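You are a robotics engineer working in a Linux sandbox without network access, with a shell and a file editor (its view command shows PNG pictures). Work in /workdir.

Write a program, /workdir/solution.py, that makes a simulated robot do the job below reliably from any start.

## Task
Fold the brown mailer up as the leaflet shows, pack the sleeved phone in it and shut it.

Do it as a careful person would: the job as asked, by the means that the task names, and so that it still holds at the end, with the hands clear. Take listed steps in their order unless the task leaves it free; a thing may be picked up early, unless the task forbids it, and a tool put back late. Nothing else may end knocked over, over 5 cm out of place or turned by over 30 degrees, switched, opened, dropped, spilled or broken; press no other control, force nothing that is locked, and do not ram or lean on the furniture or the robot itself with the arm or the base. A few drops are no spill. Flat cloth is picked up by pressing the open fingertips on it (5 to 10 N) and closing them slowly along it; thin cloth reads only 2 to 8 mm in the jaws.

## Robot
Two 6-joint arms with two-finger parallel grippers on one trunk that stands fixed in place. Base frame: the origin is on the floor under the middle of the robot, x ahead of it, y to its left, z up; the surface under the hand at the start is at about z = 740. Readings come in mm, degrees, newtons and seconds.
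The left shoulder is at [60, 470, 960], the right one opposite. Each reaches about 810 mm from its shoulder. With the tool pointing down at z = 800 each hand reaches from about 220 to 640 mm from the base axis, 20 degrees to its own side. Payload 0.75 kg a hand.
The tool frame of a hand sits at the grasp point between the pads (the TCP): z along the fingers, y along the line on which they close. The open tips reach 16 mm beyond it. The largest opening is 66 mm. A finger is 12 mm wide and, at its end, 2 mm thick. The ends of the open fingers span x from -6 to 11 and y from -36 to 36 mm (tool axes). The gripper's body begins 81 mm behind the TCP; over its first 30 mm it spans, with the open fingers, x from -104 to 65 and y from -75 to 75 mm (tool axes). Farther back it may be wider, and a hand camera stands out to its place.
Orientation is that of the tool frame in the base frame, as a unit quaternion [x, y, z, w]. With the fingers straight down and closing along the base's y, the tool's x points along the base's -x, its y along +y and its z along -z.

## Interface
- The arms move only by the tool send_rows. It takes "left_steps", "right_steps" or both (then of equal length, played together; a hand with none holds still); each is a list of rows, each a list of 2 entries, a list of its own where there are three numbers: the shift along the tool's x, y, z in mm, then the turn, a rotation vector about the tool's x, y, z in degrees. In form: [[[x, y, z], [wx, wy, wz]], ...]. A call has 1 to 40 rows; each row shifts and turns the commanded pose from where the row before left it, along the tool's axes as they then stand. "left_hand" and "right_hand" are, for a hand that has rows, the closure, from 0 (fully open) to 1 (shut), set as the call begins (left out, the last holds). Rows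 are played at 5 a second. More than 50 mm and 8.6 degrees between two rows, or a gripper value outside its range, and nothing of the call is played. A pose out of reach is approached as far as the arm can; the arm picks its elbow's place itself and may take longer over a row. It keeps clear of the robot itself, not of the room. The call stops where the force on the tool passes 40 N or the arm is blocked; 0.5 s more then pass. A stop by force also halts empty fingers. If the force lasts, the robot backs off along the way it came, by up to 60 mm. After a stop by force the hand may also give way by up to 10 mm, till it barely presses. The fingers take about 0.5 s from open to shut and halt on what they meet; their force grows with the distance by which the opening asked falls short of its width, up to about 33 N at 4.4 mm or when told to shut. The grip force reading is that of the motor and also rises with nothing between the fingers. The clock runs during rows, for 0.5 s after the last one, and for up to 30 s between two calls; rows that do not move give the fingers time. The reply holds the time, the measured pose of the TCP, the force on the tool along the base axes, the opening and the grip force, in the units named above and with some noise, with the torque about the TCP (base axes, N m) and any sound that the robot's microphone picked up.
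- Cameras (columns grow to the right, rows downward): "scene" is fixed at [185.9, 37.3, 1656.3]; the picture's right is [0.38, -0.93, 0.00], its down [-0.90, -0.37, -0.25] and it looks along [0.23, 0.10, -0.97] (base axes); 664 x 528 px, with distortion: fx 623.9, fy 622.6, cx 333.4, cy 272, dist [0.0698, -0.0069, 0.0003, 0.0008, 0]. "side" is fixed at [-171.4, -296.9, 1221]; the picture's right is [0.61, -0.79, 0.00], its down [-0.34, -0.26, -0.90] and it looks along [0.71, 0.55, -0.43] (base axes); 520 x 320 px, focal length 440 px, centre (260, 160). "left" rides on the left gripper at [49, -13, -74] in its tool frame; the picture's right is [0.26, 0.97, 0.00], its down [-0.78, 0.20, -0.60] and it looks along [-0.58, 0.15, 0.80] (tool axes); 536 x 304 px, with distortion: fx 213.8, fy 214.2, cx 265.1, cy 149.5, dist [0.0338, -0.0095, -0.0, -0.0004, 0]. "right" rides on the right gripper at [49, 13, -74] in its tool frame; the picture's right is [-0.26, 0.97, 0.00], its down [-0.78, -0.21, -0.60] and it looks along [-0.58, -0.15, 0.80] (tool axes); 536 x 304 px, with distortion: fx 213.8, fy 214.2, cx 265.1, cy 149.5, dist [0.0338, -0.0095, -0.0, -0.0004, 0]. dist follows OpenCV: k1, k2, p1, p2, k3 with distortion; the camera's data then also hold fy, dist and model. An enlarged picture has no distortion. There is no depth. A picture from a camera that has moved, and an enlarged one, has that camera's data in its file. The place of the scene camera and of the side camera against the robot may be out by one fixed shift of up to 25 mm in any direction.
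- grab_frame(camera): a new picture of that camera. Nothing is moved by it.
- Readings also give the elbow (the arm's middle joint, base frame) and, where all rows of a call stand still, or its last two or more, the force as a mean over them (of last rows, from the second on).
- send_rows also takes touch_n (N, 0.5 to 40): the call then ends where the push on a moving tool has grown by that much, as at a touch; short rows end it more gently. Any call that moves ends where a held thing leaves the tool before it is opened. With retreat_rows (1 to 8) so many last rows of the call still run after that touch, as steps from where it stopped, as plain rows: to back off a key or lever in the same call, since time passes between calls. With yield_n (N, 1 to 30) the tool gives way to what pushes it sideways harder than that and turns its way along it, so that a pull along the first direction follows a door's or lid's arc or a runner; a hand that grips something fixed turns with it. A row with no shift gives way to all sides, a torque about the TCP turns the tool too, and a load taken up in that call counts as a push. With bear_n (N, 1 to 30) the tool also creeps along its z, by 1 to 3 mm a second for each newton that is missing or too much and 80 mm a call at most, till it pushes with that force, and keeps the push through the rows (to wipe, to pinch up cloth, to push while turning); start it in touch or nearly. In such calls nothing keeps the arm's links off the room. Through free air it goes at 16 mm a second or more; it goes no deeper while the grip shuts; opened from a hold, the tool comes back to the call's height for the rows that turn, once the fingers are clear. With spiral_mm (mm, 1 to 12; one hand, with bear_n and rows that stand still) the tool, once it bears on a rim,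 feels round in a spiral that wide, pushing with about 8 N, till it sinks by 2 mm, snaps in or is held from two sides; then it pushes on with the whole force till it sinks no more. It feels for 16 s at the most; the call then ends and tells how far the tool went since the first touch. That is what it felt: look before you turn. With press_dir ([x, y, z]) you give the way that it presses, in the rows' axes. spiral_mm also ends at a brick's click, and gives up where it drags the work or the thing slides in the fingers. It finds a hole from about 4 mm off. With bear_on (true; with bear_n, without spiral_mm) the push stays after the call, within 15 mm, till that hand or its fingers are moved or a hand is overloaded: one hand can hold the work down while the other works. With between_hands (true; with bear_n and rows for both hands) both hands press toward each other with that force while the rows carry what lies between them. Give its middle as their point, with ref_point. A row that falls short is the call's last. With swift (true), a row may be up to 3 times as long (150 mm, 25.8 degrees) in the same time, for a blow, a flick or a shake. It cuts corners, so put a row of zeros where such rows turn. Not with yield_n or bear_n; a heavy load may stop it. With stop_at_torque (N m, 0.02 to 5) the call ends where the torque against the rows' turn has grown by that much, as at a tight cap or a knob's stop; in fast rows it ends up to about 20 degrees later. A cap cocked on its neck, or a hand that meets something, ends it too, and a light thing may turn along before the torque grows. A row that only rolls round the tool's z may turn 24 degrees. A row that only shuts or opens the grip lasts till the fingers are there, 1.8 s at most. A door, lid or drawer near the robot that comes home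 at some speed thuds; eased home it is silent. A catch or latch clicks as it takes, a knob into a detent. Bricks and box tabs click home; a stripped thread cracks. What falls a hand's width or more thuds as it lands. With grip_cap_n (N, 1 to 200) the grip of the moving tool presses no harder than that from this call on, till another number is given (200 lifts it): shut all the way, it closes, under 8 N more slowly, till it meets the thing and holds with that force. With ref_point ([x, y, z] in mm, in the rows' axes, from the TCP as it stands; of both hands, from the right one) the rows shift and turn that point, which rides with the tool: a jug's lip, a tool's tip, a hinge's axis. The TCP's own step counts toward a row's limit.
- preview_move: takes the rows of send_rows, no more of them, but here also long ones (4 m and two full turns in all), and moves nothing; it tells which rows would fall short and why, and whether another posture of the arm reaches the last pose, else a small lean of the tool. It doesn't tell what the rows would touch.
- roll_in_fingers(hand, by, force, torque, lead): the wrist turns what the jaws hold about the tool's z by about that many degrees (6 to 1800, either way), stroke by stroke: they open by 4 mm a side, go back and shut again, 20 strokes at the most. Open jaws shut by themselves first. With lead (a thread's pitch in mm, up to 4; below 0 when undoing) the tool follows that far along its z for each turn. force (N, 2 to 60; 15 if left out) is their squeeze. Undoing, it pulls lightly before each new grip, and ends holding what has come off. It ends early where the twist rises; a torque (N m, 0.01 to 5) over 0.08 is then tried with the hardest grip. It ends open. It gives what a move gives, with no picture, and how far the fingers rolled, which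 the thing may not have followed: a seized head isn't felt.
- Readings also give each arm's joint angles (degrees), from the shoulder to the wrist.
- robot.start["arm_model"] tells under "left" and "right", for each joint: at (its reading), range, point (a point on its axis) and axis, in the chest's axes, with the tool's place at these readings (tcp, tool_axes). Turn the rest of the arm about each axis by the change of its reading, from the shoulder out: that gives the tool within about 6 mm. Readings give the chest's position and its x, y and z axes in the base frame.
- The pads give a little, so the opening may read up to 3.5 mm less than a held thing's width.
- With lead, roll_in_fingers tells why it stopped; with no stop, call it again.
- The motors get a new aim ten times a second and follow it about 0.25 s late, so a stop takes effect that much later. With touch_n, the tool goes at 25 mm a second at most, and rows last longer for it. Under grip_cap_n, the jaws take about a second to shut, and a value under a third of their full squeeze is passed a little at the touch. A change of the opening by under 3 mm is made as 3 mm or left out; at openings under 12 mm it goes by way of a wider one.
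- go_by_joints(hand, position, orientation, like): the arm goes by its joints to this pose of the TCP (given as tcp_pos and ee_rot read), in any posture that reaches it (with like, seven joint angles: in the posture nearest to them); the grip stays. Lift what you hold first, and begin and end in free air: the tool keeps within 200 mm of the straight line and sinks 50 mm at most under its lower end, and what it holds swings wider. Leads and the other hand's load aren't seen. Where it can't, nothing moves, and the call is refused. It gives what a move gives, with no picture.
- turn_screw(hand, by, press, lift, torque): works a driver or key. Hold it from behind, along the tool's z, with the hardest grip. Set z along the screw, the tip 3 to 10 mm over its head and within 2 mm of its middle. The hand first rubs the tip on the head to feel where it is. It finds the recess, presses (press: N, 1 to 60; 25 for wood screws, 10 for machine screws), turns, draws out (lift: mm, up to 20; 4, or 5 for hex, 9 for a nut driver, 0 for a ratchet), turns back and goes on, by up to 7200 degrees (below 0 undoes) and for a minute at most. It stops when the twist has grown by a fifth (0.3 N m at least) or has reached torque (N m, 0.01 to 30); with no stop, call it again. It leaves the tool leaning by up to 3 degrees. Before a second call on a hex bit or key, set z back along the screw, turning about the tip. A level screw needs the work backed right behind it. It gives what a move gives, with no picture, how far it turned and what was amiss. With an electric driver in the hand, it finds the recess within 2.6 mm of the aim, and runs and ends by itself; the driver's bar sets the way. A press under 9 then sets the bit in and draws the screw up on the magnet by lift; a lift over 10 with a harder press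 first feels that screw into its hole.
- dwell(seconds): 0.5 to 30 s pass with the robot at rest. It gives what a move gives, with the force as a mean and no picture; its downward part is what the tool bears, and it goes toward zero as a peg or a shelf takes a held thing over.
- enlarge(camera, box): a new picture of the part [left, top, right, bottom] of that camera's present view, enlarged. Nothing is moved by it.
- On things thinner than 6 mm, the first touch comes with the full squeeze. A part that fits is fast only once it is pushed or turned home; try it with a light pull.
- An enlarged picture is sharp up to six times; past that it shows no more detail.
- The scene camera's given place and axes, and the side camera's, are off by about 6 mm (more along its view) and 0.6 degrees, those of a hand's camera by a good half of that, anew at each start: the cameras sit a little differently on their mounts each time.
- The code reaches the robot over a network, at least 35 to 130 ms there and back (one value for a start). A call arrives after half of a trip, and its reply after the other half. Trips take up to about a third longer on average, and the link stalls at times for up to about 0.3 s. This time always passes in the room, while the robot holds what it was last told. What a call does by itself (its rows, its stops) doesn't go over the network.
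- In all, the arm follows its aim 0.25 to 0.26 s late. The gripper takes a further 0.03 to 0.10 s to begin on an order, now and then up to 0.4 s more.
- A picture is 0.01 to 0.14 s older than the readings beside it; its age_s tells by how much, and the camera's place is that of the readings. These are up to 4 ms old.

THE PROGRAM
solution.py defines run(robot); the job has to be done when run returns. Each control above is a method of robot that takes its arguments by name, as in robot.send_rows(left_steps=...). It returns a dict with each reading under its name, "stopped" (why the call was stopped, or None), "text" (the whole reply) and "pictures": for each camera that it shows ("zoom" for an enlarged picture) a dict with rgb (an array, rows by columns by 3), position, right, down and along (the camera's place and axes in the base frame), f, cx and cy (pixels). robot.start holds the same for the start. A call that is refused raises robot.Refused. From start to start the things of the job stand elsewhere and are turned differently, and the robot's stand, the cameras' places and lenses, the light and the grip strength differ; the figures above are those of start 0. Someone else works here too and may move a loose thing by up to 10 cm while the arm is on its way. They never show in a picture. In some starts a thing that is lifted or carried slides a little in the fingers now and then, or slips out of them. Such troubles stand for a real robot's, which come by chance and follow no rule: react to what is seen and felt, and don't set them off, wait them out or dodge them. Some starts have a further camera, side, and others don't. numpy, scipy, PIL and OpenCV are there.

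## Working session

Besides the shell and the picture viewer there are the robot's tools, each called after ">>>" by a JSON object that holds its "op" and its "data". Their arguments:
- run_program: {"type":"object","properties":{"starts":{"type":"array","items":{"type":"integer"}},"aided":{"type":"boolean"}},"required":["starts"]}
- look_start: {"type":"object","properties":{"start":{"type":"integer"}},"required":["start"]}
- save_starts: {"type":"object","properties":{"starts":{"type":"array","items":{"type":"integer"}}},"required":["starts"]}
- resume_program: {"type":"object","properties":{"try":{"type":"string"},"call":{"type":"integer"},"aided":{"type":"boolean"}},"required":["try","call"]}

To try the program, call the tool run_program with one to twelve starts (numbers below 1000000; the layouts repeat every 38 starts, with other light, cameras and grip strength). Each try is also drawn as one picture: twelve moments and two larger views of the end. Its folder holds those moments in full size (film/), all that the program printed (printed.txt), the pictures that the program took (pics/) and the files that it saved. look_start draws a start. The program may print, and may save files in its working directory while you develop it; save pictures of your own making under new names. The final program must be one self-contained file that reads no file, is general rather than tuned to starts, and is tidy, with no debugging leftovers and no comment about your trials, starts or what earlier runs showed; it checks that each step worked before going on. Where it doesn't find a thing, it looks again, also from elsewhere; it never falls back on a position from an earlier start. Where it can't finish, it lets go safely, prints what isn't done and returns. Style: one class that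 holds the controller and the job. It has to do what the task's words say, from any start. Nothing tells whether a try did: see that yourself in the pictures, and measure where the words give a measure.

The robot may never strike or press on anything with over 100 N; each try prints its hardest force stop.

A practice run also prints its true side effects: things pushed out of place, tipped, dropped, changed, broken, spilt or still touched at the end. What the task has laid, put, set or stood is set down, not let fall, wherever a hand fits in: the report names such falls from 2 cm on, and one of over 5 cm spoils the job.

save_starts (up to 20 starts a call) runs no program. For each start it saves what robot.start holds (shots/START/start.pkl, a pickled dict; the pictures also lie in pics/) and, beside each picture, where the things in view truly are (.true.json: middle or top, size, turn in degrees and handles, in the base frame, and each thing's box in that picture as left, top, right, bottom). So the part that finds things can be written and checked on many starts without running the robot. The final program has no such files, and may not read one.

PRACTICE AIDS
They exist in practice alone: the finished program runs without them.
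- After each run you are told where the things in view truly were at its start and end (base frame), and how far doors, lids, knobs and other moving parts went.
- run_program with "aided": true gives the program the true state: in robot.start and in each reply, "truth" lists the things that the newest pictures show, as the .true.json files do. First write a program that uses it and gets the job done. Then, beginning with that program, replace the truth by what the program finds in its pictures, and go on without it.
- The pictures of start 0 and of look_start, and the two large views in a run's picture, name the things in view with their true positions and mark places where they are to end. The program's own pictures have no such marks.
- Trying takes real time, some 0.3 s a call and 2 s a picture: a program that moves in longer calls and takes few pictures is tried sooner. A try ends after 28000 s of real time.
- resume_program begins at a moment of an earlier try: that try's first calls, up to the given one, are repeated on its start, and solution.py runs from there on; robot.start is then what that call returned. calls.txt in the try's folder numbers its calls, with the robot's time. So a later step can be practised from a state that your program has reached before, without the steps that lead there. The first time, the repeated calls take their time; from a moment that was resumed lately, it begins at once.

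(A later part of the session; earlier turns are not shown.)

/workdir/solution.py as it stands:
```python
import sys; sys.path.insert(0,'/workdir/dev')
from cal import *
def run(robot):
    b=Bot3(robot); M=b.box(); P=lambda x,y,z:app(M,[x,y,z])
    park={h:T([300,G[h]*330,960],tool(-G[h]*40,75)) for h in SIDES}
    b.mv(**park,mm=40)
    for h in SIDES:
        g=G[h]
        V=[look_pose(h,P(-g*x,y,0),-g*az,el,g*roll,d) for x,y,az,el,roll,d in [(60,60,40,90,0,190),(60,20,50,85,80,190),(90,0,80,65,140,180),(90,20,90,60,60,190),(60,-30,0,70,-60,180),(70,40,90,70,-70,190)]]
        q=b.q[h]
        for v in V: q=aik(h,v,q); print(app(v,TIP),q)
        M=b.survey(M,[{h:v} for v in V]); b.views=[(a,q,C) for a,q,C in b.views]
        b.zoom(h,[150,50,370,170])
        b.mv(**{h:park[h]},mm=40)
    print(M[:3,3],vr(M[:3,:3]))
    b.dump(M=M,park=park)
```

>>> {"op": "run_program", "data": {"starts": [25], "aided": true}}

```text
start 25: the program ran to its end; ended at 32 s after 29 calls; force stops 0; side effects: none; picture: runs/012_start25/film.png
truly, at the start (base frame, mm): brown mailer middle [374.0, 25.0, 741.0], turned -91.0 degrees; sleeved phone middle [375.0, -280.0, 756.0], turned -137.0 degrees; brown mailer inside top [378.0, 25.0, 743.0], turned -91.0 degrees; brown mailer right inner wall middle [370.0, -142.0, 741.0], turned to 0.0 degrees (shut 90.0, open 0.0); brown mailer right wall top middle [371.0, -117.0, 741.0], turned to 0.0 degrees (shut 90.0, open 0.0); blue parts tray middle [375.0, -280.0, 745.0], turned -137.0 degrees; brown mailer right outer wall middle [371.0, -91.0, 741.0], turned to 0.0 degrees (shut 90.0, open 0.0); brown mailer right front ear middle [296.0, -86.0, 741.0], turned to -0.0 degrees (shut 90.0, open 0.0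); brown mailer right back ear middle [446.0, -90.0, 741.0], turned to 0.0 degrees (shut 90.0, open 0.0); brown mailer front wall middle [298.0, 27.0, 741.0], turned to 0.0 degrees (shut 90.0, open 0.0); brown mailer left front ear middle [301.0, 140.0, 741.0], turned to -0.0 degrees (shut 90.0, open 0.0); brown mailer left outer wall middle [377.0, 141.0, 741.0], turned to 0.0 degrees (shut 90.0, open 0.0); brown mailer left wall top middle [377.0, 167.0, 741.0], turned to 0.0 degrees (shut 90.0, open 0.0); brown mailer right lid wing middle [525.0, -76.0, 741.0], turned to 0.0 degrees (shut 90.0, open 0.0); brown mailer left inner wall middle [378.0, 192.0, 741.0], turned to 0.0 degrees (shut 90.0, open 0.0); brown mailer back wall middle [451.0, 23.0, 741.0], turned to -0.0 degrees (shut 90.0, open 0.0)
truly, at the end (base frame, mm): brown mailer middle [374.0, 25.0, 741.0], turned -91.0 degrees; sleeved phone middle [375.0, -280.0, 756.0], turned -137.0 degrees; brown mailer inside top [378.0, 25.0, 743.0], turned -91.0 degrees; brown mailer left outer wall middle [377.0, 141.0, 741.0], turned to 0.0 degrees (shut 90.0, open 0.0); brown mailer front wall middle [298.0, 27.0, 741.0], turned to 0.0 degrees (shut 90.0, open 0.0); brown mailer left front ear middle [301.0, 140.0, 741.0], turned to -0.0 degrees (shut 90.0, open 0.0); brown mailer back wall middle [451.0, 23.0, 741.0], turned to -0.0 degrees (shut 90.0, open 0.0); brown mailer left wall top middle [377.0, 167.0, 741.0], turned to 0.0 degrees (shut 90.0, open 0.0); brown mailer left back ear middle [452.0, 136.0, 741.0], turned to 0.0 degrees (shut 90.0, open 0.0); brown mailer left inner wall middle [378.0, 192.0, 741.0], turned to 0.0 degrees (shut 90.0, open 0.0); brown mailer right outer wall middle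 [371.0, -91.0, 741.0], turned to 0.0 degrees (shut 90.0, open 0.0); brown mailer lid middle [525.0, 21.0, 741.0], turned to -0.0 degrees (shut 90.0, open 0.0); brown mailer right front ear middle [296.0, -86.0, 741.0], turned to -0.0 degrees (shut 90.0, open 0.0); brown mailer left lid wing middle [530.0, 119.0, 741.0], turned to 0.0 degrees (shut 90.0, open 0.0); brown mailer right back ear middle [446.0, -90.0, 741.0], turned to 0.0 degrees (shut 90.0, open 0.0); brown mailer right wall top middle [371.0, -117.0, 741.0], turned to 0.0 degrees (shut 90.0, open 0.0)
truly, parts that move: brown mailer right inner wall turns from 90 (shut) to 0 (open) degrees: 0 at the start, 0 to 0 on the way, 0 at the end; brown mailer right wall top turns from 90 (shut) to 0 (open) degrees: 0 at the start, 0 to 0 on the way, 0 at the end; brown mailer right outer wall turns from 90 (shut) to 0 (open) degrees: 0 at the start, 0 to 0 on the way, 0 at the end; brown mailer right front ear turns from 90 (shut) to 0 (open) degrees: -0 at the start, -0 to -0 on the way, -0 at the end; brown mailer right back ear turns from 90 (shut) to 0 (open) degrees: 0 at the start, 0 to 0 on the way, 0 at the end; brown mailer front wall turns from 90 (shut) to 0 (open) degrees: 0 at the start, 0 to 0 on the way, 0 at the end; brown mailer left front ear turns from 90 (shut) to 0 (open) degrees: -0 at the start, -0 to -0 on the way, -0 at the end; brown mailer left outer wall turns from 90 (shut) to 0 (open) degrees: 0 at the start, 0 to 0 on the way, 0 at the end
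ht [  54.9   43.    75.7    0.9   57.2 -186.1]
LIMIT right [  57.    43.6   74.5   -2.2   58.1 -189.8]
LIMIT right [  59.1   44.1   73.3   -5.2   58.8 -193.7]
LIMIT right [  61.1   44.7   72.3   -8.1   59.3 -197.7]
LIMIT right [  63.    45.2   71.5  -11.    59.6 -201.8]
LIMIT right [  64.9   45.6   70.8  -13.9   59.7 -205.9]
LIMIT right [  66.8   46.    70.3  -16.7   59.5 -210.2]
LIMIT right [  68.6   46.4   70.   -19.5   59.1 -214.5]
LIMIT right [  70.3   46.7   69.8  -22.2   58.5 -218.9]
LIMIT right [  70.3   46.7   69.8  -22.2   58.5 -218.9]
LIMIT right [  70.3   46.7   69.8  -22.2   58.5 -218.9]
LIMIT right [  70.3   46.7   69.8  -22.2   58.5 -218.9]
!! right hand out of reach, approached as far as the arm can row 1 (row 1: the arm would meet the other arm; short by 7.0 mm and 4.0 degrees)
view right 211 0.12; LIMIT right [  69.    43.7   75.4  -21.7   53.1 -226.4]
LIMIT right [  67.5   41.    80.3  -20.6   48.1 -234.6]
LIMIT right [  65.9   38.7   84.5  -18.7   43.5 -243.8]
LIMIT right [  64.    36.7   88.1  -15.7   39.6 -254.3]
LIMIT right [  62.    35.    91.1  -11.6   36.3 -266. ]
LIMIT right [  59.9   33.6   93.5   -6.3   34.  -279.1]
LIMIT right [  57.7   32.5   95.4   -0.1   32.7 -293.1]
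LIMIT right [  55.4   31.7   96.6    6.3   32.6 -307.6]
LIMIT right [  53.    31.3   97.4   12.4   33.6 -321.7]
LIMIT right [  50.8   31.1   97.6   17.5   35.6 -334.9]
LIMIT right [  48.6   31.1   97.3   21.4   38.3 -346.8]
LIMIT right [  48.6   31.1   97.3   21.4   38.3 -346.8]
LIMIT right [  48.6   31.1   97.3   21.4   38.3 -346.8]
LIMIT right [  48.6   31.1   97.3   21.4   38.3 -346.8]
!! right hand out of reach, approached as far as the arm can row 1 (row 1: the arm would meet the other arm; short by 20.0 mm and 7.0 degrees)
view right 211 0.11; 
cal 0.36 [0.48, 0.72, -0.43, -3.57, 1.71, 1.25, -1.33, -0.47, 0.05, 0.33, -0.04, -0.05, -0.27, -0.22, -0.4, 2.85, 0.14, 0.81, 0.82, 1.06, -0.22, 0.1, 0.09, 0.08, 2.51, -3.6, -0.47]
LIMIT right [  47.2   24.8  104.    18.5   38.3 -349.1]
LIMIT right [  45.6   18.4  110.    15.5   38.9 -351.2]
LIMIT right [  43.8   12.   115.4   12.4   40.  -353.5]
LIMIT right [  41.7    5.5  120.1    9.3   41.7 -356.1]
LIMIT right [  39.2   -1.1  124.3    6.6   44.  -359.3]
LIMIT right [  36.3   -7.7  127.8    4.2   46.8 -363.2]
LIMIT right [  32.7  -14.4  130.7    2.3   50.2 -368.3]
LIMIT right [  28.3  -20.9  132.7    0.9   54.1 -374.6]
LIMIT right [  28.3  -20.9  132.7    0.9   54.1 -374.6]
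[371.5  28.9 740. ] [ -0.   -0.  -90.8]
```

```bash
cd /workdir; grep -v LIMIT runs/012_start25/printed.txt | cut -c1-330; ls runs/012_start25/pics | grep png | tr '\n' ' '
```

```text
[375.4 112.9 802.8] [48.5 35.2 85.4  0.  59.5  8.5]
[420.5 148.4 800.2] [ 41.8  33.   90.1   0.9  51.9 -88.7]
[425.3 114.6 804.6] [  37.2   30.4   98.8   29.6   35.6 -204.7]
[443.2 186.  771.3] [  25.    33.3  103.6   46.    39.  -160.5]
[310.7  27.5 785.8] [  67.9   37.4   87.9  -24.6   49.6 -216.9]
[349.2 122.2 796.7] [  43.3   25.5  107.7   25.4   35.5 -356.1]
!! left hand out of reach, approached as far as the arm can row 10 (row 10: joint 6 at its end (1 is at the shoulder); short by 4.0 mm and 4.0 degrees)
!! left hand out of reach, approached as far as the arm can row 15 (row 15: joint 6 at its end (1 is at the shoulder); short by 9.0 mm and 8.0 degrees)
!! left hand out of reach, approached as far as the arm can row 1 (row 1: joint 6 at its end (1 is at the shoulder); short by 15.0 mm and 6.0 degrees)
view left 106 0.1; 
cal 0.5 [0.02, 0.73, -0.45, -3.58, 1.72, 1.27, -1.34, -0.47, 0.04, 0.33, -0.04, -0.05, -0.0, 0.0, 0.0, -0.0, -0.0, -0.0, 0.0, -0.0, -0.0, 0.0, -0.0, -0.0, -6.43, 0.98, 0.68]
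!! left hand out of reach, approached as far as the arm can row 1 (row 1: joint 6 at its end (1 is at the shoulder); short by 29.0 mm and 4.0 degrees)
[375.  -57.9 802.8] [52.5 42.8 71.   0.  66.2 12.5]
[420.3 -92.5 800.2] [ 46.6  39.6  77.8   0.4  57.6 -83.6]
[424.3 -58.2 804.6] [  42.8   35.8   88.6   24.6   37.8 -194.5]
[ 442.2 -130.1  771.3] [  31.6   36.7   96.6   43.4   38.3 -151.2]
[310.4  29.7 785.8] [  70.3   46.7   69.8  -22.2   58.5 -218.9]
[348.7 -66.7 796.7] [  48.6   31.1   97.3   21.4   38.3 -346.8]
view right 179 0.15; !! right hand out of reach, approached as far as the arm can row 6 (row 6: the arm would meet the other arm; short by 5.0 mm and 8.0 degrees)
!! right hand out of reach, approached as far as the arm can row 1 (row 1: the arm would meet the other arm; short by 3.0 mm and 8.0 degrees)
!! right hand out of reach, approached as far as the arm can row 1 (row 1: the arm would meet the other arm; short by 11.0 mm and 7.0 degrees)
!! right hand out of reach, approached as far as the arm can row 1 (row 1: the arm would meet the other arm; short by 7.0 mm and 4.0 degrees)
!! right hand out of reach, approached as far as the arm can row 1 (row 1: the arm would meet the other arm; short by 20.0 mm and 7.0 degrees)
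view right 211 0.11; 
cal 0.36 [0.48, 0.72, -0.43, -3.57, 1.71, 1.25, -1.33, -0.47, 0.05, 0.33, -0.04, -0.05, -0.27, -0.22, -0.4, 2.85, 0.14, 0.81, 0.82, 1.06, -0.22, 0.1, 0.09, 0.08, 2.51, -3.6, -0.47]
[371.5  28.9 740. ] [ -0.   -0.  -90.8]
000_left.png 000_right.png 000_scene.png 000_side.png 004_left.png 006_left.png 009_left.png 011_left.png 014_left.png 016_left.png 017_zoom.png 021_right.png 023_right.png 025_right.png 027_right.png 029_right.png 032_right.png 033_zoom.png 
```

```bash
cd /workdir && ls -la . dev runs && wc -l dev/*.py solution.py
```

```text
.:
total 21328
drwxr-xr-x  7 agent agent    4096 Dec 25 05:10 .
drwxr-xr-x 22 root  root     4096 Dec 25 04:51 ..
drwxr-xr-x  3 agent agent    4096 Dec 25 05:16 dev
-rw-r--r--  1 agent agent 4661290 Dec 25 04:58 leaf.png
-rw-r--r--  1 agent agent 3153403 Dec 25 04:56 m0.png
-rw-r--r--  1 agent agent 3019873 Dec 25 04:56 m1.png
-rw-r--r--  1 agent agent 3590847 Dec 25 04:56 m2.png
-rw-r--r--  1 agent agent    1074 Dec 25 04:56 montage.py
-rw-r--r--  1 agent agent 2131602 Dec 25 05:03 ortho.png
drwxr-xr-x  2 agent agent    4096 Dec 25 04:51 pics
drwxr-xr-x 14 agent agent    4096 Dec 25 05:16 runs
drwxr-xr-x 40 agent agent    4096 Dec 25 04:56 shots
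-rw-r--r--  1 agent agent     753 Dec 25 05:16 solution.py
drwxr-xr-x  3 agent agent    4096 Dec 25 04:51 start0
-rw-r--r--  1 agent agent 2570220 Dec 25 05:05 v.png
-rw-r--r--  1 agent agent 2656457 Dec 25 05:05 v2.png

dev:
total 84
drwxr-xr-x 3 agent agent  4096 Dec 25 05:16 .
drwxr-xr-x 7 agent agent  4096 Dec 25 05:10 ..
-rw-r--r-- 1 agent agent 15322 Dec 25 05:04 D.pkl
drwxr-xr-x 2 agent agent  4096 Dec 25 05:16 __pycache__
-rw-r--r-- 1 agent agent  4987 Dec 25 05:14 arm.py
-rw-r--r-- 1 agent agent  2358 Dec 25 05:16 cal.py
-rw-r--r-- 1 agent agent   914 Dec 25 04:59 geom.py
-rw-r--r-- 1 agent agent  4392 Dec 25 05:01 lib.py
-rw-r--r-- 1 agent agent  2380 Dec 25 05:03 model.py
-rw-r--r-- 1 agent agent  2788 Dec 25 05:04 pnp.py
-rw-r--r-- 1 agent agent  1254 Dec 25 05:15 t_c.py
-rw-r--r-- 1 agent agent   319 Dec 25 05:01 t_fk.py
-rw-r--r-- 1 agent agent   874 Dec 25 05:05 t_g.py
-rw-r--r-- 1 agent agent   620 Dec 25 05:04 t_h.py
-rw-r--r-- 1 agent agent  1111 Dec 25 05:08 t_id.py
-rw-r--r-- 1 agent agent   882 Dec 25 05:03 t_out.py

runs:
total 56
drwxr-xr-x 14 agent agent 4096 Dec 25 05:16 .
drwxr-xr-x  7 agent agent 4096 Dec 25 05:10 ..
drwxr-xr-x  4 agent agent 4096 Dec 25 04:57 003_start0
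drwxr-xr-x  4 agent agent 4096 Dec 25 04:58 004_start29
drwxr-xr-x  4 agent agent 4096 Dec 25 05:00 005_start28
drwxr-xr-x  4 agent agent 4096 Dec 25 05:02 006_start28
drwxr-xr-x  4 agent agent 4096 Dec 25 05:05 007_start25
drwxr-xr-x  4 agent agent 4096 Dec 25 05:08 008_start20
drwxr-xr-x  4 agent agent 4096 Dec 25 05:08 008_start25
drwxr-xr-x  4 agent agent 4096 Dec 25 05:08 008_start7
drwxr-xr-x  4 agent agent 4096 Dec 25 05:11 009_start25
drwxr-xr-x  4 agent agent 4096 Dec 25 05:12 010_start25
drwxr-xr-x  4 agent agent 4096 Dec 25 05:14 011_start25
drwxr-xr-x  4 agent agent 4096 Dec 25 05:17 012_start25
   83 dev/arm.py
   43 dev/cal.py
   17 dev/geom.py
   86 dev/lib.py
   38 dev/model.py
   42 dev/pnp.py
   27 dev/t_c.py
    7 dev/t_fk.py
   14 dev/t_g.py
   13 dev/t_h.py
   23 dev/t_id.py
   18 dev/t_out.py
   16 solution.py
  427 total
```

```bash
cd /workdir && cat dev/lib.py dev/model.py dev/pnp.py
```

```text
import numpy as np, cv2, pickle, math
from scipy.spatial.transform import Rotation as Rot
np.set_printoptions(precision=1,suppress=True,linewidth=200)
SIDES=('left','right')
def rv(v): return Rot.from_rotvec(np.radians(v)).as_matrix()
def vr(R): return np.degrees(Rot.from_matrix(R).as_rotvec())
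def Rz(a): return rv([0,0,a])
def Ry(a): return rv([0,a,0])
def Rx(a): return rv([a,0,0])
DOWN=np.diag([-1.,1,-1])
def T(p,R=np.eye(3)):
    M=np.eye(4); M[:3,:3]=R; M[:3,3]=p; return M
inv=np.linalg.inv
def meas(r,s): return T(r[s+'_tcp_pos'],Rot.from_quat(r[s+'_ee_rot']).as_matrix())
def fk(s,q,frames=False):
    g=1 if s=='left' else -1
    M=T([60,470*g,960],Rz(-g*q[0])); F=[M]
    M=M@T([0,0,0],Ry(q[1])); F.append(M)
    M=M@T([59.55,0,300],Ry(q[2]-90)); F.append(M)
    M=M@T([200,0,0],Rx(-g*q[3])); F.append(M)
    M=M@T([100,0,0],Ry(q[4])); F.append(M)
    M=M@T([100,0,0],Rx(-g*q[5])); F.append(M)
    M=M@T([99.7,0,0],Ry(90)); F.append(M)
    return F if frames else M
def q6(r,s): return np.delete(np.array(r[s+'_joint angles']),2)
def ik(s,M,q0):
    q=np.array(q0,float)
    for i in range(30):
        A=fk(s,q); e=np.r_[M[:3,3]-A[:3,3],vr(M[:3,:3]@A[:3,:3].T)*3]
        if abs(e).max()<1e-3: break
        J=np.zeros((6,6))
        for j in range(6):
            d=q.copy(); d[j]+=.01; B=fk(s,d)
            J[:,j]=np.r_[B[:3,3]-A[:3,3],vr(B[:3,:3]@A[:3,:3].T)*3]/.01
        dq=np.linalg.solve(J.T@J+1e-3*np.eye(6),J.T@e); q+=dq*min(1,20/abs(dq).max())
    return q
def project(pic,P):
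    P=np.atleast_2d(P)-pic['position']
    z=P@pic['along']; x=P@pic['right']/z; y=P@pic['down']/z
    if 'dist' in pic:
        k1,k2,p1,p2,k3=pic['dist']; r2=x*x+y*y; k=1+r2*(k1+r2*(k2+r2*k3))
        x,y=x*k+2*p1*x*y+p2*(r2+2*x*x),y*k+p1*(r2+2*y*y)+2*p2*x*y
    return np.stack([pic['cx']+pic['f']*x,pic['cy']+pic.get('fy',pic['f'])*y],-1)
def ortho(pic,M,xr,yr,res=1.,z=0):
    xs=np.arange(xr[0],xr[1],res); ys=np.arange(yr[1],yr[0],-res)
    X,Y=np.meshgrid(xs,ys); P=np.stack([X,Y,X*0+z],-1).reshape(-1,3)@M[:3,:3].T+M[:3,3]
    uv=project(pic,P).reshape(*X.shape,2).astype(np.float32)-.5
    return cv2.remap(pic['rgb'],uv[...,0],uv[...,1],cv2.INTER_LINEAR)
class Bot:
    def __init__(s,robot):
        s.robot=robot; s.r=robot.start; s.cmd={h:meas(s.r,h) for h in SIDES}; s.log=[]; s.grip={h:0 for h in SIDES}; s.truth={}
        s.note(robot.start)
    def note(s,r):
        for t in r.get('truth',[]): s.truth[t['name']]=t
    def pose(s,h): return meas(s.r,h)
    def joints(s,h,M):
        s.r=s.robot.go_by_joints(hand=h,position=M[:3,3].tolist(),orientation=Rot.from_matrix(M[:3,:3]).as_quat().tolist()); s.cmd[h]=M.copy(); s.rec()
    def rec(s,**k): s.log.append(dict(cmd={h:s.cmd[h].copy() for h in SIDES},r={a:b for a,b in s.r.items() if a not in('pictures','text')},**k))
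    def play(s,paths,grip={},**kw):
        n=max(len(p) for p in paths.values())
        for i in range(0,n,40):
            a={}
            for h,p in paths.items():
                p=list(p)+[p[-1]]*(n-len(p)); rows=[]
                for M in p[i:i+40]:
                    D=inv(s.cmd[h])@M; rows.append([D[:3,3].tolist(),vr(D[:3,:3]).tolist()]); s.cmd[h]=M
                a[h+'_steps']=rows
                if h in grip: a[h+'_hand']=grip[h]
            s.r=s.robot.send_rows(**a,**kw); s.rec()
            if s.r['stopped']: print('STOPPED',s.r['stopped']); break
        return s.r
    def line(s,A,B,mm=30,deg=7,n=1):
        w=vr(B[:3,:3]@A[:3,:3].T); d=B[:3,3]-A[:3,3]
        n=max(n,math.ceil(np.linalg.norm(d)/mm),math.ceil(np.linalg.norm(w)/deg))
        return [T(A[:3,3]+d*k/n,rv(w*k/n)@A[:3,:3]) for k in range(1,n+1)]
    def go(s,mm=30,deg=7,hold=0,grip={},**tg):
        return s.play({h:s.line(s.cmd[h],M,mm,deg)+[M]*hold for h,M in tg.items()},grip)
    def frame(s,cam):
        r=s.robot.grab_frame(camera=cam); s.note(r); return r['pictures'][cam]
    def zoom(s,cam,box):
        r=s.robot.enlarge(camera=cam,box=[int(b) for b in box]); s.note(r); return r['pictures']['zoom']
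    def zoom_at(s,P,mm,cam='scene'):
        pic=s.robot.start['pictures'][cam] if not hasattr(s,'cams') else s.cams[cam]
        H,W=pic['rgb'].shape[:2]; u,v=project(pic,P)[0]; h=mm/2*pic['f']/((np.array(P)-pic['position'])@pic['along']); w=h*W/H
        return s.zoom(cam,[max(0,u-w),max(0,v-h),min(W,u+w),min(H,v+h)])
    def save(s,name='log.pkl'): pickle.dump(s.log,open(name,'wb'))
from lib import *
def mir(h): return h+[(-x,y) for x,y in h[::-1]]
EAR=[(90,56.4),(135.5,56.6),(139.2,60.6),(139.2,81),(114.3,95.2),(90,96.8)]
# name: parent, pivot, axis, outline
PANELS={'base':(None,None,None,mir([(93.2,-54),(93.2,54)])),
 'front':('base',(0,-54),(-1,0),mir([(0,-88.3),(5.4,-89.7),(9.4,-93.6),(10.8,-99),(90,-99),(90,-54)])[:-1]),
 'back':('base',(0,54),(1,0),mir([(90,54),(90,99)])),
 'lid':('back',(0,99),(1,0),mir([(82,99),(82,203.5)])),
 'tuck':('lid',(0,203.5),(1,0),mir([(77.2,203.5),(77.2,220.5),(75.5,229),(70.8,236),(63.6,240.8),(55.2,242.5)]))}
for n,g in (('R',1),('L',-1)):
    f=lambda P,k=1:[(g*x,k*y) for x,y in P][::g*k]
    PANELS['outer'+n]=('base',(g*93.2,0),(0,-g),f([(93.2,-54),(98.5,-55.3),(138.2,-55.3),(138.2,55.3),(98.5,55.3),(93.2,54)]))
    PANELS['top'+n]=('outer'+n,(g*138.2,0),(0,-g),f([(138.2,-51.2),(145.1,-51.2),(145.1,51.2),(138.2,51.2)]))
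    PANELS['inner'+n]=('top'+n,(g*145.1,0),(0,-g),f([(145.1,-51.2),(187.3,-48.3),(187.3,-38.5),(190.1,-36.7),(190.1,-19.5),(187.3,-17.7),(187.3,17.7),(190.1,19.5),(190.1,36.7),(187.3,38.5),(187.3,48.3),(145.1,51.2)]))
    PANELS['fear'+n]=('front',(g*90,0),(0,-g),f(EAR,-1))
    PANELS['bear'+n]=('back',(g*90,0),(0,-g),f(EAR))
    PANELS['wing'+n]=('lid',(g*82,0),(0,-g),f([(82,101.3),(87.7,102.4),(93.7,106),(99.6,112.3),(105.6,121),(111.5,132.3),(117.5,145.8),(117.5,184.5),(82,196.8)]))
MID=1.4
def frames(M,ang):
    F={'base':M}
    for n,(par,pv,ax,_) in PANELS.items():
        if par:
            R=rv(np.array([*ax,0.])*ang.get(n,0)); c=np.array([*pv,MID]); F[n]=F[par]@T(c-R@c,R)
    return F
def app(M,P): return np.asarray(P,float)@M[:3,:3].T+M[:3,3]
def draw(pic,M,ang={},z=2.8,k=1):
    im=cv2.resize(pic['rgb'][...,::-1],None,fx=k,fy=k,interpolation=cv2.INTER_CUBIC).copy(); F=frames(M,ang)
    for n,(_,_,_,o) in PANELS.items():
        P=app(F[n],np.c_[o,[z]*len(o)])
        if ((P-pic['position'])@pic['along']).min()<10: continue
        uv=project(pic,P)*k-.5
        cv2.polylines(im,[np.round(np.clip(uv,-3000,3000)*16).astype(np.int32)],True,(0,0,255),1,cv2.LINE_AA,4)
    return im
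def tile(ims,n):
    h=max(i.shape[0] for i in ims); w=max(i.shape[1] for i in ims)
    ims=[cv2.copyMakeBorder(i,0,h-i.shape[0],0,w-i.shape[1],0) for i in ims]
    while len(ims)%n: ims.append(ims[0]*0)
    return np.vstack([np.hstack(ims[i:i+n]) for i in range(0,len(ims),n)])
from model import *
from scipy.ndimage import map_coordinates, gaussian_filter
def flat_edges(step=3.):
    res=4; im=np.zeros((400*res,440*res),np.uint8)
    px=lambda P:(np.array(P)+[220,130])*res
    for n,(_,_,_,o) in PANELS.items(): cv2.fillPoly(im,[np.round(px(o)*16).astype(np.int32)],1,8,4)
    P=[];N=[]
    for n,(_,_,_,o) in PANELS.items():
        o=np.array(o,float); ar=np.sum(o[:,0]*np.roll(o[:,1],-1)-o[:,1]*np.roll(o[:,0],-1))
        for a,b in zip(o,np.roll(o,-1,0)):
            L=np.linalg.norm(b-a)
            if L<4: continue
            t=(b-a)/L; nn=np.array([t[1],-t[0]])*np.sign(ar); k=max(1,int(L/step))
            for i in range(k):
                p=a+(b-a)*(i+.5)/k
                if all(im[int(px(p+nn*d)[1]),int(px(p+nn*d)[0])]==0 for d in (1,3,6)): P.append([*p,2.8]); N.append([*nn,0])
    return np.array(P),np.array(N)
EP,EN=flat_edges()
def cam_T(pic): 
    R=np.c_[pic['right'],pic['down'],pic['along']]; U,_,V=np.linalg.svd(R); return T(pic['position'],U@V)
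def with_T(pic,C): return dict(pic,position=C[:3,3],right=C[:3,0],down=C[:3,1],along=C[:3,2])
def pnp(pic,M,C=None,spans=(25,15,8,4,3,3)):
    rgb=gaussian_filter(pic['rgb'].astype(np.float32),(.6,.6,0)); S=rgb.sum(2)
    br=(rgb[...,0]-rgb[...,1])/(S+30); card=(rgb[...,0]-rgb[...,2]*.3-rgb[...,1]*.7)
    H,W=S.shape; C=cam_T(pic) if C is None else C; P=app(M,EP); Pn=app(M,EP+EN*.5)
    Tn=app(M,EP+np.cross(EN,[0,0,1])*.5)
    for span in spans:
        q=with_T(pic,C); uv=project(q,P); t=project(q,Tn)-uv; n=np.c_[t[:,1],-t[:,0]]; n/=np.linalg.norm(n,axis=1)[:,None]; n*=np.sign(((project(q,Pn)-uv)*n).sum(1))[:,None]
        d=(P-C[:3,3])@C[:3,:3]
        ok=(d[:,2]>20)&(np.hypot(d[:,0],d[:,1])<1.5*d[:,2])&(uv[:,0]>3)&(uv[:,0]<W-3)&(uv[:,1]>3)&(uv[:,1]<H-3)
        s=np.arange(-span-4,span+4.01,.5); xy=uv[ok,None]+n[ok,None]*s[None,:,None]-.5
        g=lambda im:map_coordinates(im,[xy[...,1],xy[...,0]],order=1,mode='nearest')
        c=g(card); b=g(br); br_in=b[:,:-16]; br_out=b[:,16:]; grad=(c[:,6:-10]-c[:,10:-6])*((br_in>.035)&(br_out<-.03))
        k=grad.argmax(1); good=grad.max(1)>8; i=np.arange(len(k)); kk=np.clip(k,1,grad.shape[1]-2)
        a0,a1,a2=grad[i,kk-1],grad[i,kk],grad[i,kk+1]; off=s[8:-8][k]+.5*np.clip(.5*(a0-a2)/np.minimum(a0-2*a1+a2,-1e-6),-.5,.5)
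        idx=np.nonzero(ok)[0][good]; tgt=uv[idx]+n[idx]*off[good,None]
        if len(idx)<20: return None,0,9
        for it in range(4):
            f=lambda x:((project(with_T(pic,C@T(x[:3],rv(x[3:]))),P[idx])-tgt)*n[idx]).sum(1)
            r=f(np.zeros(6)); J=np.stack([(f(np.eye(6)[j]*.01)-r)/.01 for j in range(6)],1)
            w=1/(1+(r/(span/5))**2); x=-np.linalg.solve(J.T@(J*w[:,None])+np.diag([.003]*3+[.03]*3),J.T@(w*r)); C=C@T(x[:3],rv(x[3:]))
    return C,len(idx),np.median(abs(r))
```

```bash
cd /workdir && cat dev/arm.py dev/cal.py solution.py
```

```text
from model import *
G={'left':1,'right':-1}
L1=math.hypot(59.55,300); A1=math.degrees(math.atan2(59.55,300))
LIM=np.array([[-175,175],[-104,70],[2,178],[-175,175],[-105,126],[-175,175]])
def aik(h,M,q0):
    g=G[h]; w=M[:3,3]-199.7*M[:3,2]-[60,470*g,960]; r=math.hypot(w[0],w[1]); d=math.hypot(r,w[2])
    c=(L1*L1+d*d-300**2)/(2*L1*d)
    if c>1: raise ValueError(f'{h} out of reach {d:.0f}')
    q1=-g*math.degrees(math.atan2(w[1],w[0])); up=math.atan2(w[2],r)+math.acos(c)
    q2=90-math.degrees(up)-A1; q3=90-q2-math.degrees(math.atan2(w[2]-L1*math.sin(up),r-L1*math.cos(up)))
    R=(Rz(-g*q1)@Ry(q2+q3-90)).T@M[:3,:3]@Ry(-90)
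    b=math.degrees(math.acos(np.clip(R[0,0],-1,1))); a=math.degrees(math.atan2(R[1,0],-R[2,0])); c=math.degrees(math.atan2(R[0,1],R[0,2]))
    wrap=lambda x,x0:x0+(x-x0+180)%360-180
    S=[np.array([q1,q2,q3,wrap(-g*a+k,q0[3]),b*(1 if k==0 else -1),wrap(-g*c+k,q0[5])]) for k in (0,180)]
    return min(S,key=lambda q:abs(q-q0).sum())
def jac(h,q,p=None):
    F=fk(h,q,True); g=G[h]; p=F[-1][:3,3] if p is None else p
    ax=[-g*F[0][:3,2],F[1][:3,1],F[2][:3,1],-g*F[3][:3,0],F[4][:3,1],-g*F[5][:3,0]]
    return np.array([np.r_[np.cross(a,p-f[:3,3]),a] for a,f in zip(ax,F)]).T
KP=np.radians([43,265,227,10.4,37,10.4])
def tool(az,el,roll=0):
    """fingers point along azimuth az, el below level; roll 0: jaws level, big camera up"""
    return Rz(az)@Ry(el-90)@DOWN@Rz(roll)
TIP=np.array([3.5,0,16.])
def at(p,R,pt=TIP): return T(np.array(p,float)-R@pt,R)
def slack(h,q,s):
    F=fk(h,q,True); r=lambda i:math.hypot(*(F[i][:2,3]-F[0][:2,3]))
    a=.00100*r(2)+.00165*r(4)
    return np.array([-.12*s[0],a*(1-s[1]),.31-.38*s[2],-.12*s[3],.03-.2*s[4],-.12*s[5]])
class Bot2(Bot):
    def __init__(s,robot):
        super().__init__(robot); s.q={h:aik(h,s.cmd[h],q6(s.r,h)) for h in SIDES}; s.dir={h:np.zeros(6) for h in SIDES}; s.bias={h:np.zeros(6) for h in SIDES}
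        s.force={h:np.zeros(3) for h in SIDES}; s.off={h:np.zeros(3) for h in SIDES}
    def want(s,h): M=fk(h,s.q[h]); M[:3,3]+=s.off[h]; return M
    def true(s,h): M=s.pose(h); M[:3,3]+=s.off[h]; return M
    def tip(s,h,pt=TIP): return app(s.true(h),pt)
    def qm(s,h): return aik(h,s.pose(h),q6(s.r,h))
    def jump(s,h,M,like=None):
        M=M.copy(); M[:3,3]-=s.off[h]; k={} if like is None else dict(like=np.insert(like,2,0).tolist())
        s.r=s.robot.go_by_joints(hand=h,position=M[:3,3].tolist(),orientation=Rot.from_matrix(M[:3,:3]).as_quat().tolist(),**k); s.cmd[h]=M.copy(); s.rec()
        s.q[h]=aik(h,M,q6(s.r,h)); s.dir[h][:]=0
    def follow(s,paths,grip={},force={},**kw):
        out={}
        for h,path in paths.items():
            out[h]=[]; F0=s.force[h]; F1=np.array(force.get(h,F0),float); last=s.cmd[h]
            for i,M in enumerate(path):
                M=M.copy(); M[:3,3]-=s.off[h]; q=aik(h,M,s.q[h])
                if (q<LIM[:,0]).any() or (q>LIM[:,1]).any(): print('LIMIT',h,q)
                s.dir[h]=np.clip(s.dir[h]+(q-s.q[h])/.04,-1,1); s.q[h]=q
                F=F0+(F1-F0)*min(1,(i+1)/max(1,min(len(path),3)))
                C=fk(h,q-slack(h,q,s.dir[h])-s.bias[h]+jac(h,q,app(M,TIP))[:3].T@F/1000/KP)
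                out[h]+=s.line(last,C,49,8.5); last=C
            s.force[h]=F1
        r=s.play(out,grip,**kw); s.log[-1].update(q={h:s.q[h].copy() for h in SIDES},dir={h:s.dir[h].copy() for h in SIDES},F=dict(s.force))
        if r['stopped']:
            for h in SIDES:
                print('   after stop',h,meas(r,h)[:3,3]-s.cmd[h][:3,3],r[h+'_ft_force'])
                if h in paths: s.sync(h)
        for k in r:
            if 'reach' in k or 'sound' in k or 'heard' in k: print('!!',k,r[k])
        return r
    def sync(s,h):
        s.cmd[h]=s.pose(h); s.q[h]=s.qm(h); s.force[h]=np.zeros(3)
    def mv(s,mm=20,deg=6,hold=1,grip={},force={},**tg):
        return s.follow({h:s.line(s.want(h),M,mm,deg)+[M]*hold for h,M in tg.items()},grip,force)
    def rest(s,h,n=3,grip=None,force=None):
        return s.follow({h:[s.want(h)]*n},{} if grip is None else {h:grip},{} if force is None else {h:force})
    def angles(s,cam='scene'):
        s.truth={}; pic=s.frame(cam); return pic,s.ang()
    def ang(s):
        N={'front wall':'front','back wall':'back','lid':'lid','tuck flap':'tuck'}
        for a,b in (('left ','L'),('right ','R')):
            N.update({a+k:v+b for k,v in {'outer wall':'outer','wall top':'top','inner wall':'inner','front ear':'fear','back ear':'bear','lid wing':'wing'}.items()})
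        return {N[k[13:]]:t['now'] for k,t in s.truth.items() if k[13:] in N}
    def box(s):
        m=s.truth['brown mailer']; return T([*m['centre'][:2],740],Rz(m['yaw']))
def unit(v): v=np.array(v,float); return v/np.linalg.norm(v)
def aim(z,x=None,y=None):
    z=unit(z)
    if y is not None: y=unit(np.array(y)-z*np.dot(y,z)); x=np.cross(y,z)
    else: x=unit(np.array(x)-z*np.dot(x,z)); y=np.cross(z,x)
    return np.c_[x,y,z]
sind=lambda a:math.sin(math.radians(a)); cosd=lambda a:math.cos(math.radians(a))
from arm import *
from pnp import *
from scipy.optimize import least_squares
XC={'left':T([48.7,-12.85,-73.7],rv([-31.14,-23.96,72.43])),'right':T([48.7,12.85,-73.7],rv([-25.67,-33.37,100.79]))}
class Bot3(Bot2):
    def __init__(s,robot):
        super().__init__(robot); s.dq={h:np.zeros(6) for h in SIDES}; s.X=dict(XC); s.views=[]; s.scene=np.eye(4)
    def want(s,h): return fk(h,s.q[h]+s.dq[h])
    def true(s,h): return fk(h,s.qm(h)+s.dq[h])
    def read(s,h,M): return fk(h,aik(h,M,s.q[h]+s.dq[h])-s.dq[h])
    def follow(s,paths,grip={},force={},**kw):
        out={}
        for h,p in paths.items():
            q=s.q[h]+s.dq[h]; out[h]=[]
            for M in p: q=aik(h,M,q); out[h].append(fk(h,q-s.dq[h]))
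        return super().follow(out,grip,force,**kw)
    def fix(s,pic,h):
        if h=='scene': return with_T(pic,s.scene@cam_T(pic))
        q=aik(h,cam_T(pic)@inv(XC[h]),q6(s.r,h)); return dict(with_T(pic,fk(h,q+s.dq[h])@s.X[h]),q=q)
    def shot(s,h): return s.fix(s.frame(h),h)
    def survey(s,M,poses):
        for tg in poses:
            s.mv(**tg,mm=40,deg=8,hold=3)
            for h in tg:
                pic=s.shot(h); C,n,res=pnp(pic,M); print('view',h,n,round(res,2),end='; ')
                if n>50: s.views.append((h,pic['q'],inv(M)@C))
        def f(x):
            r=[]; Mb=M@T([x[24],x[25],0],Rz(x[26]))
            for h,q,C in s.views:
                y=x[:12] if h=='left' else x[12:24]
                Cm=fk(h,q+y[:6])@XC[h]@T(y[6:9],rv(y[9:])); Ct=Mb@C
                r+=list(app(Ct,[0,0,110])-app(Cm,[0,0,110]))+list(vr(Ct[:3,:3]@Cm[:3,:3].T)*2)
            return np.r_[r,.4*x/np.array(([.5,.7,.7,2,2,2]+[2.5]*3+[.3]*3)*2+[30,30,5])]
        o=least_squares(f,np.zeros(27)); x=o.x; print('\ncal',o.fun[:-27].std().round(2),np.round(x,2).tolist())
        for h,y in (('left',x[:12]),('right',x[12:24])): s.dq[h]=y[:6]; s.X[h]=XC[h]@T(y[6:9],rv(y[9:]))
        return M@T([x[24],x[25],0],Rz(x[26]))
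    def dump(s,**k):
        pickle.dump((dict((a,v) for a,v in s.__dict__.items() if a not in('robot','log','r')),k,s.r['time_s']),open('state.pkl','wb'))
    def load(s,run):
        d,k,t=pickle.load(open(f'/workdir/runs/{run}/state.pkl','rb')); s.__dict__.update(d); return k
def look_pose(h,target,az,el,roll,dist):
    R=tool(az,el,roll); X=XC[h]
    return T(np.array(target)-dist*R@X[:3,2]-R@X[:3,3],R)
import sys; sys.path.insert(0,'/workdir/dev')
from cal import *
def run(robot):
    b=Bot3(robot); M=b.box(); P=lambda x,y,z:app(M,[x,y,z])
    park={h:T([300,G[h]*330,960],tool(-G[h]*40,75)) for h in SIDES}
    b.mv(**park,mm=40)
    for h in SIDES:
        g=G[h]
        V=[look_pose(h,P(-g*x,y,0),-g*az,el,g*roll,d) for x,y,az,el,roll,d in [(60,60,40,90,0,190),(60,20,50,85,80,190),(90,0,80,65,140,180),(90,20,90,60,60,190),(60,-30,0,70,-60,180),(70,40,90,70,-70,190)]]
        q=b.q[h]
        for v in V: q=aik(h,v,q); print(app(v,TIP),q)
        M=b.survey(M,[{h:v} for v in V]); b.views=[(a,q,C) for a,q,C in b.views]
        b.zoom(h,[150,50,370,170])
        b.mv(**{h:park[h]},mm=40)
    print(M[:3,3],vr(M[:3,:3]))
    b.dump(M=M,park=park)
```

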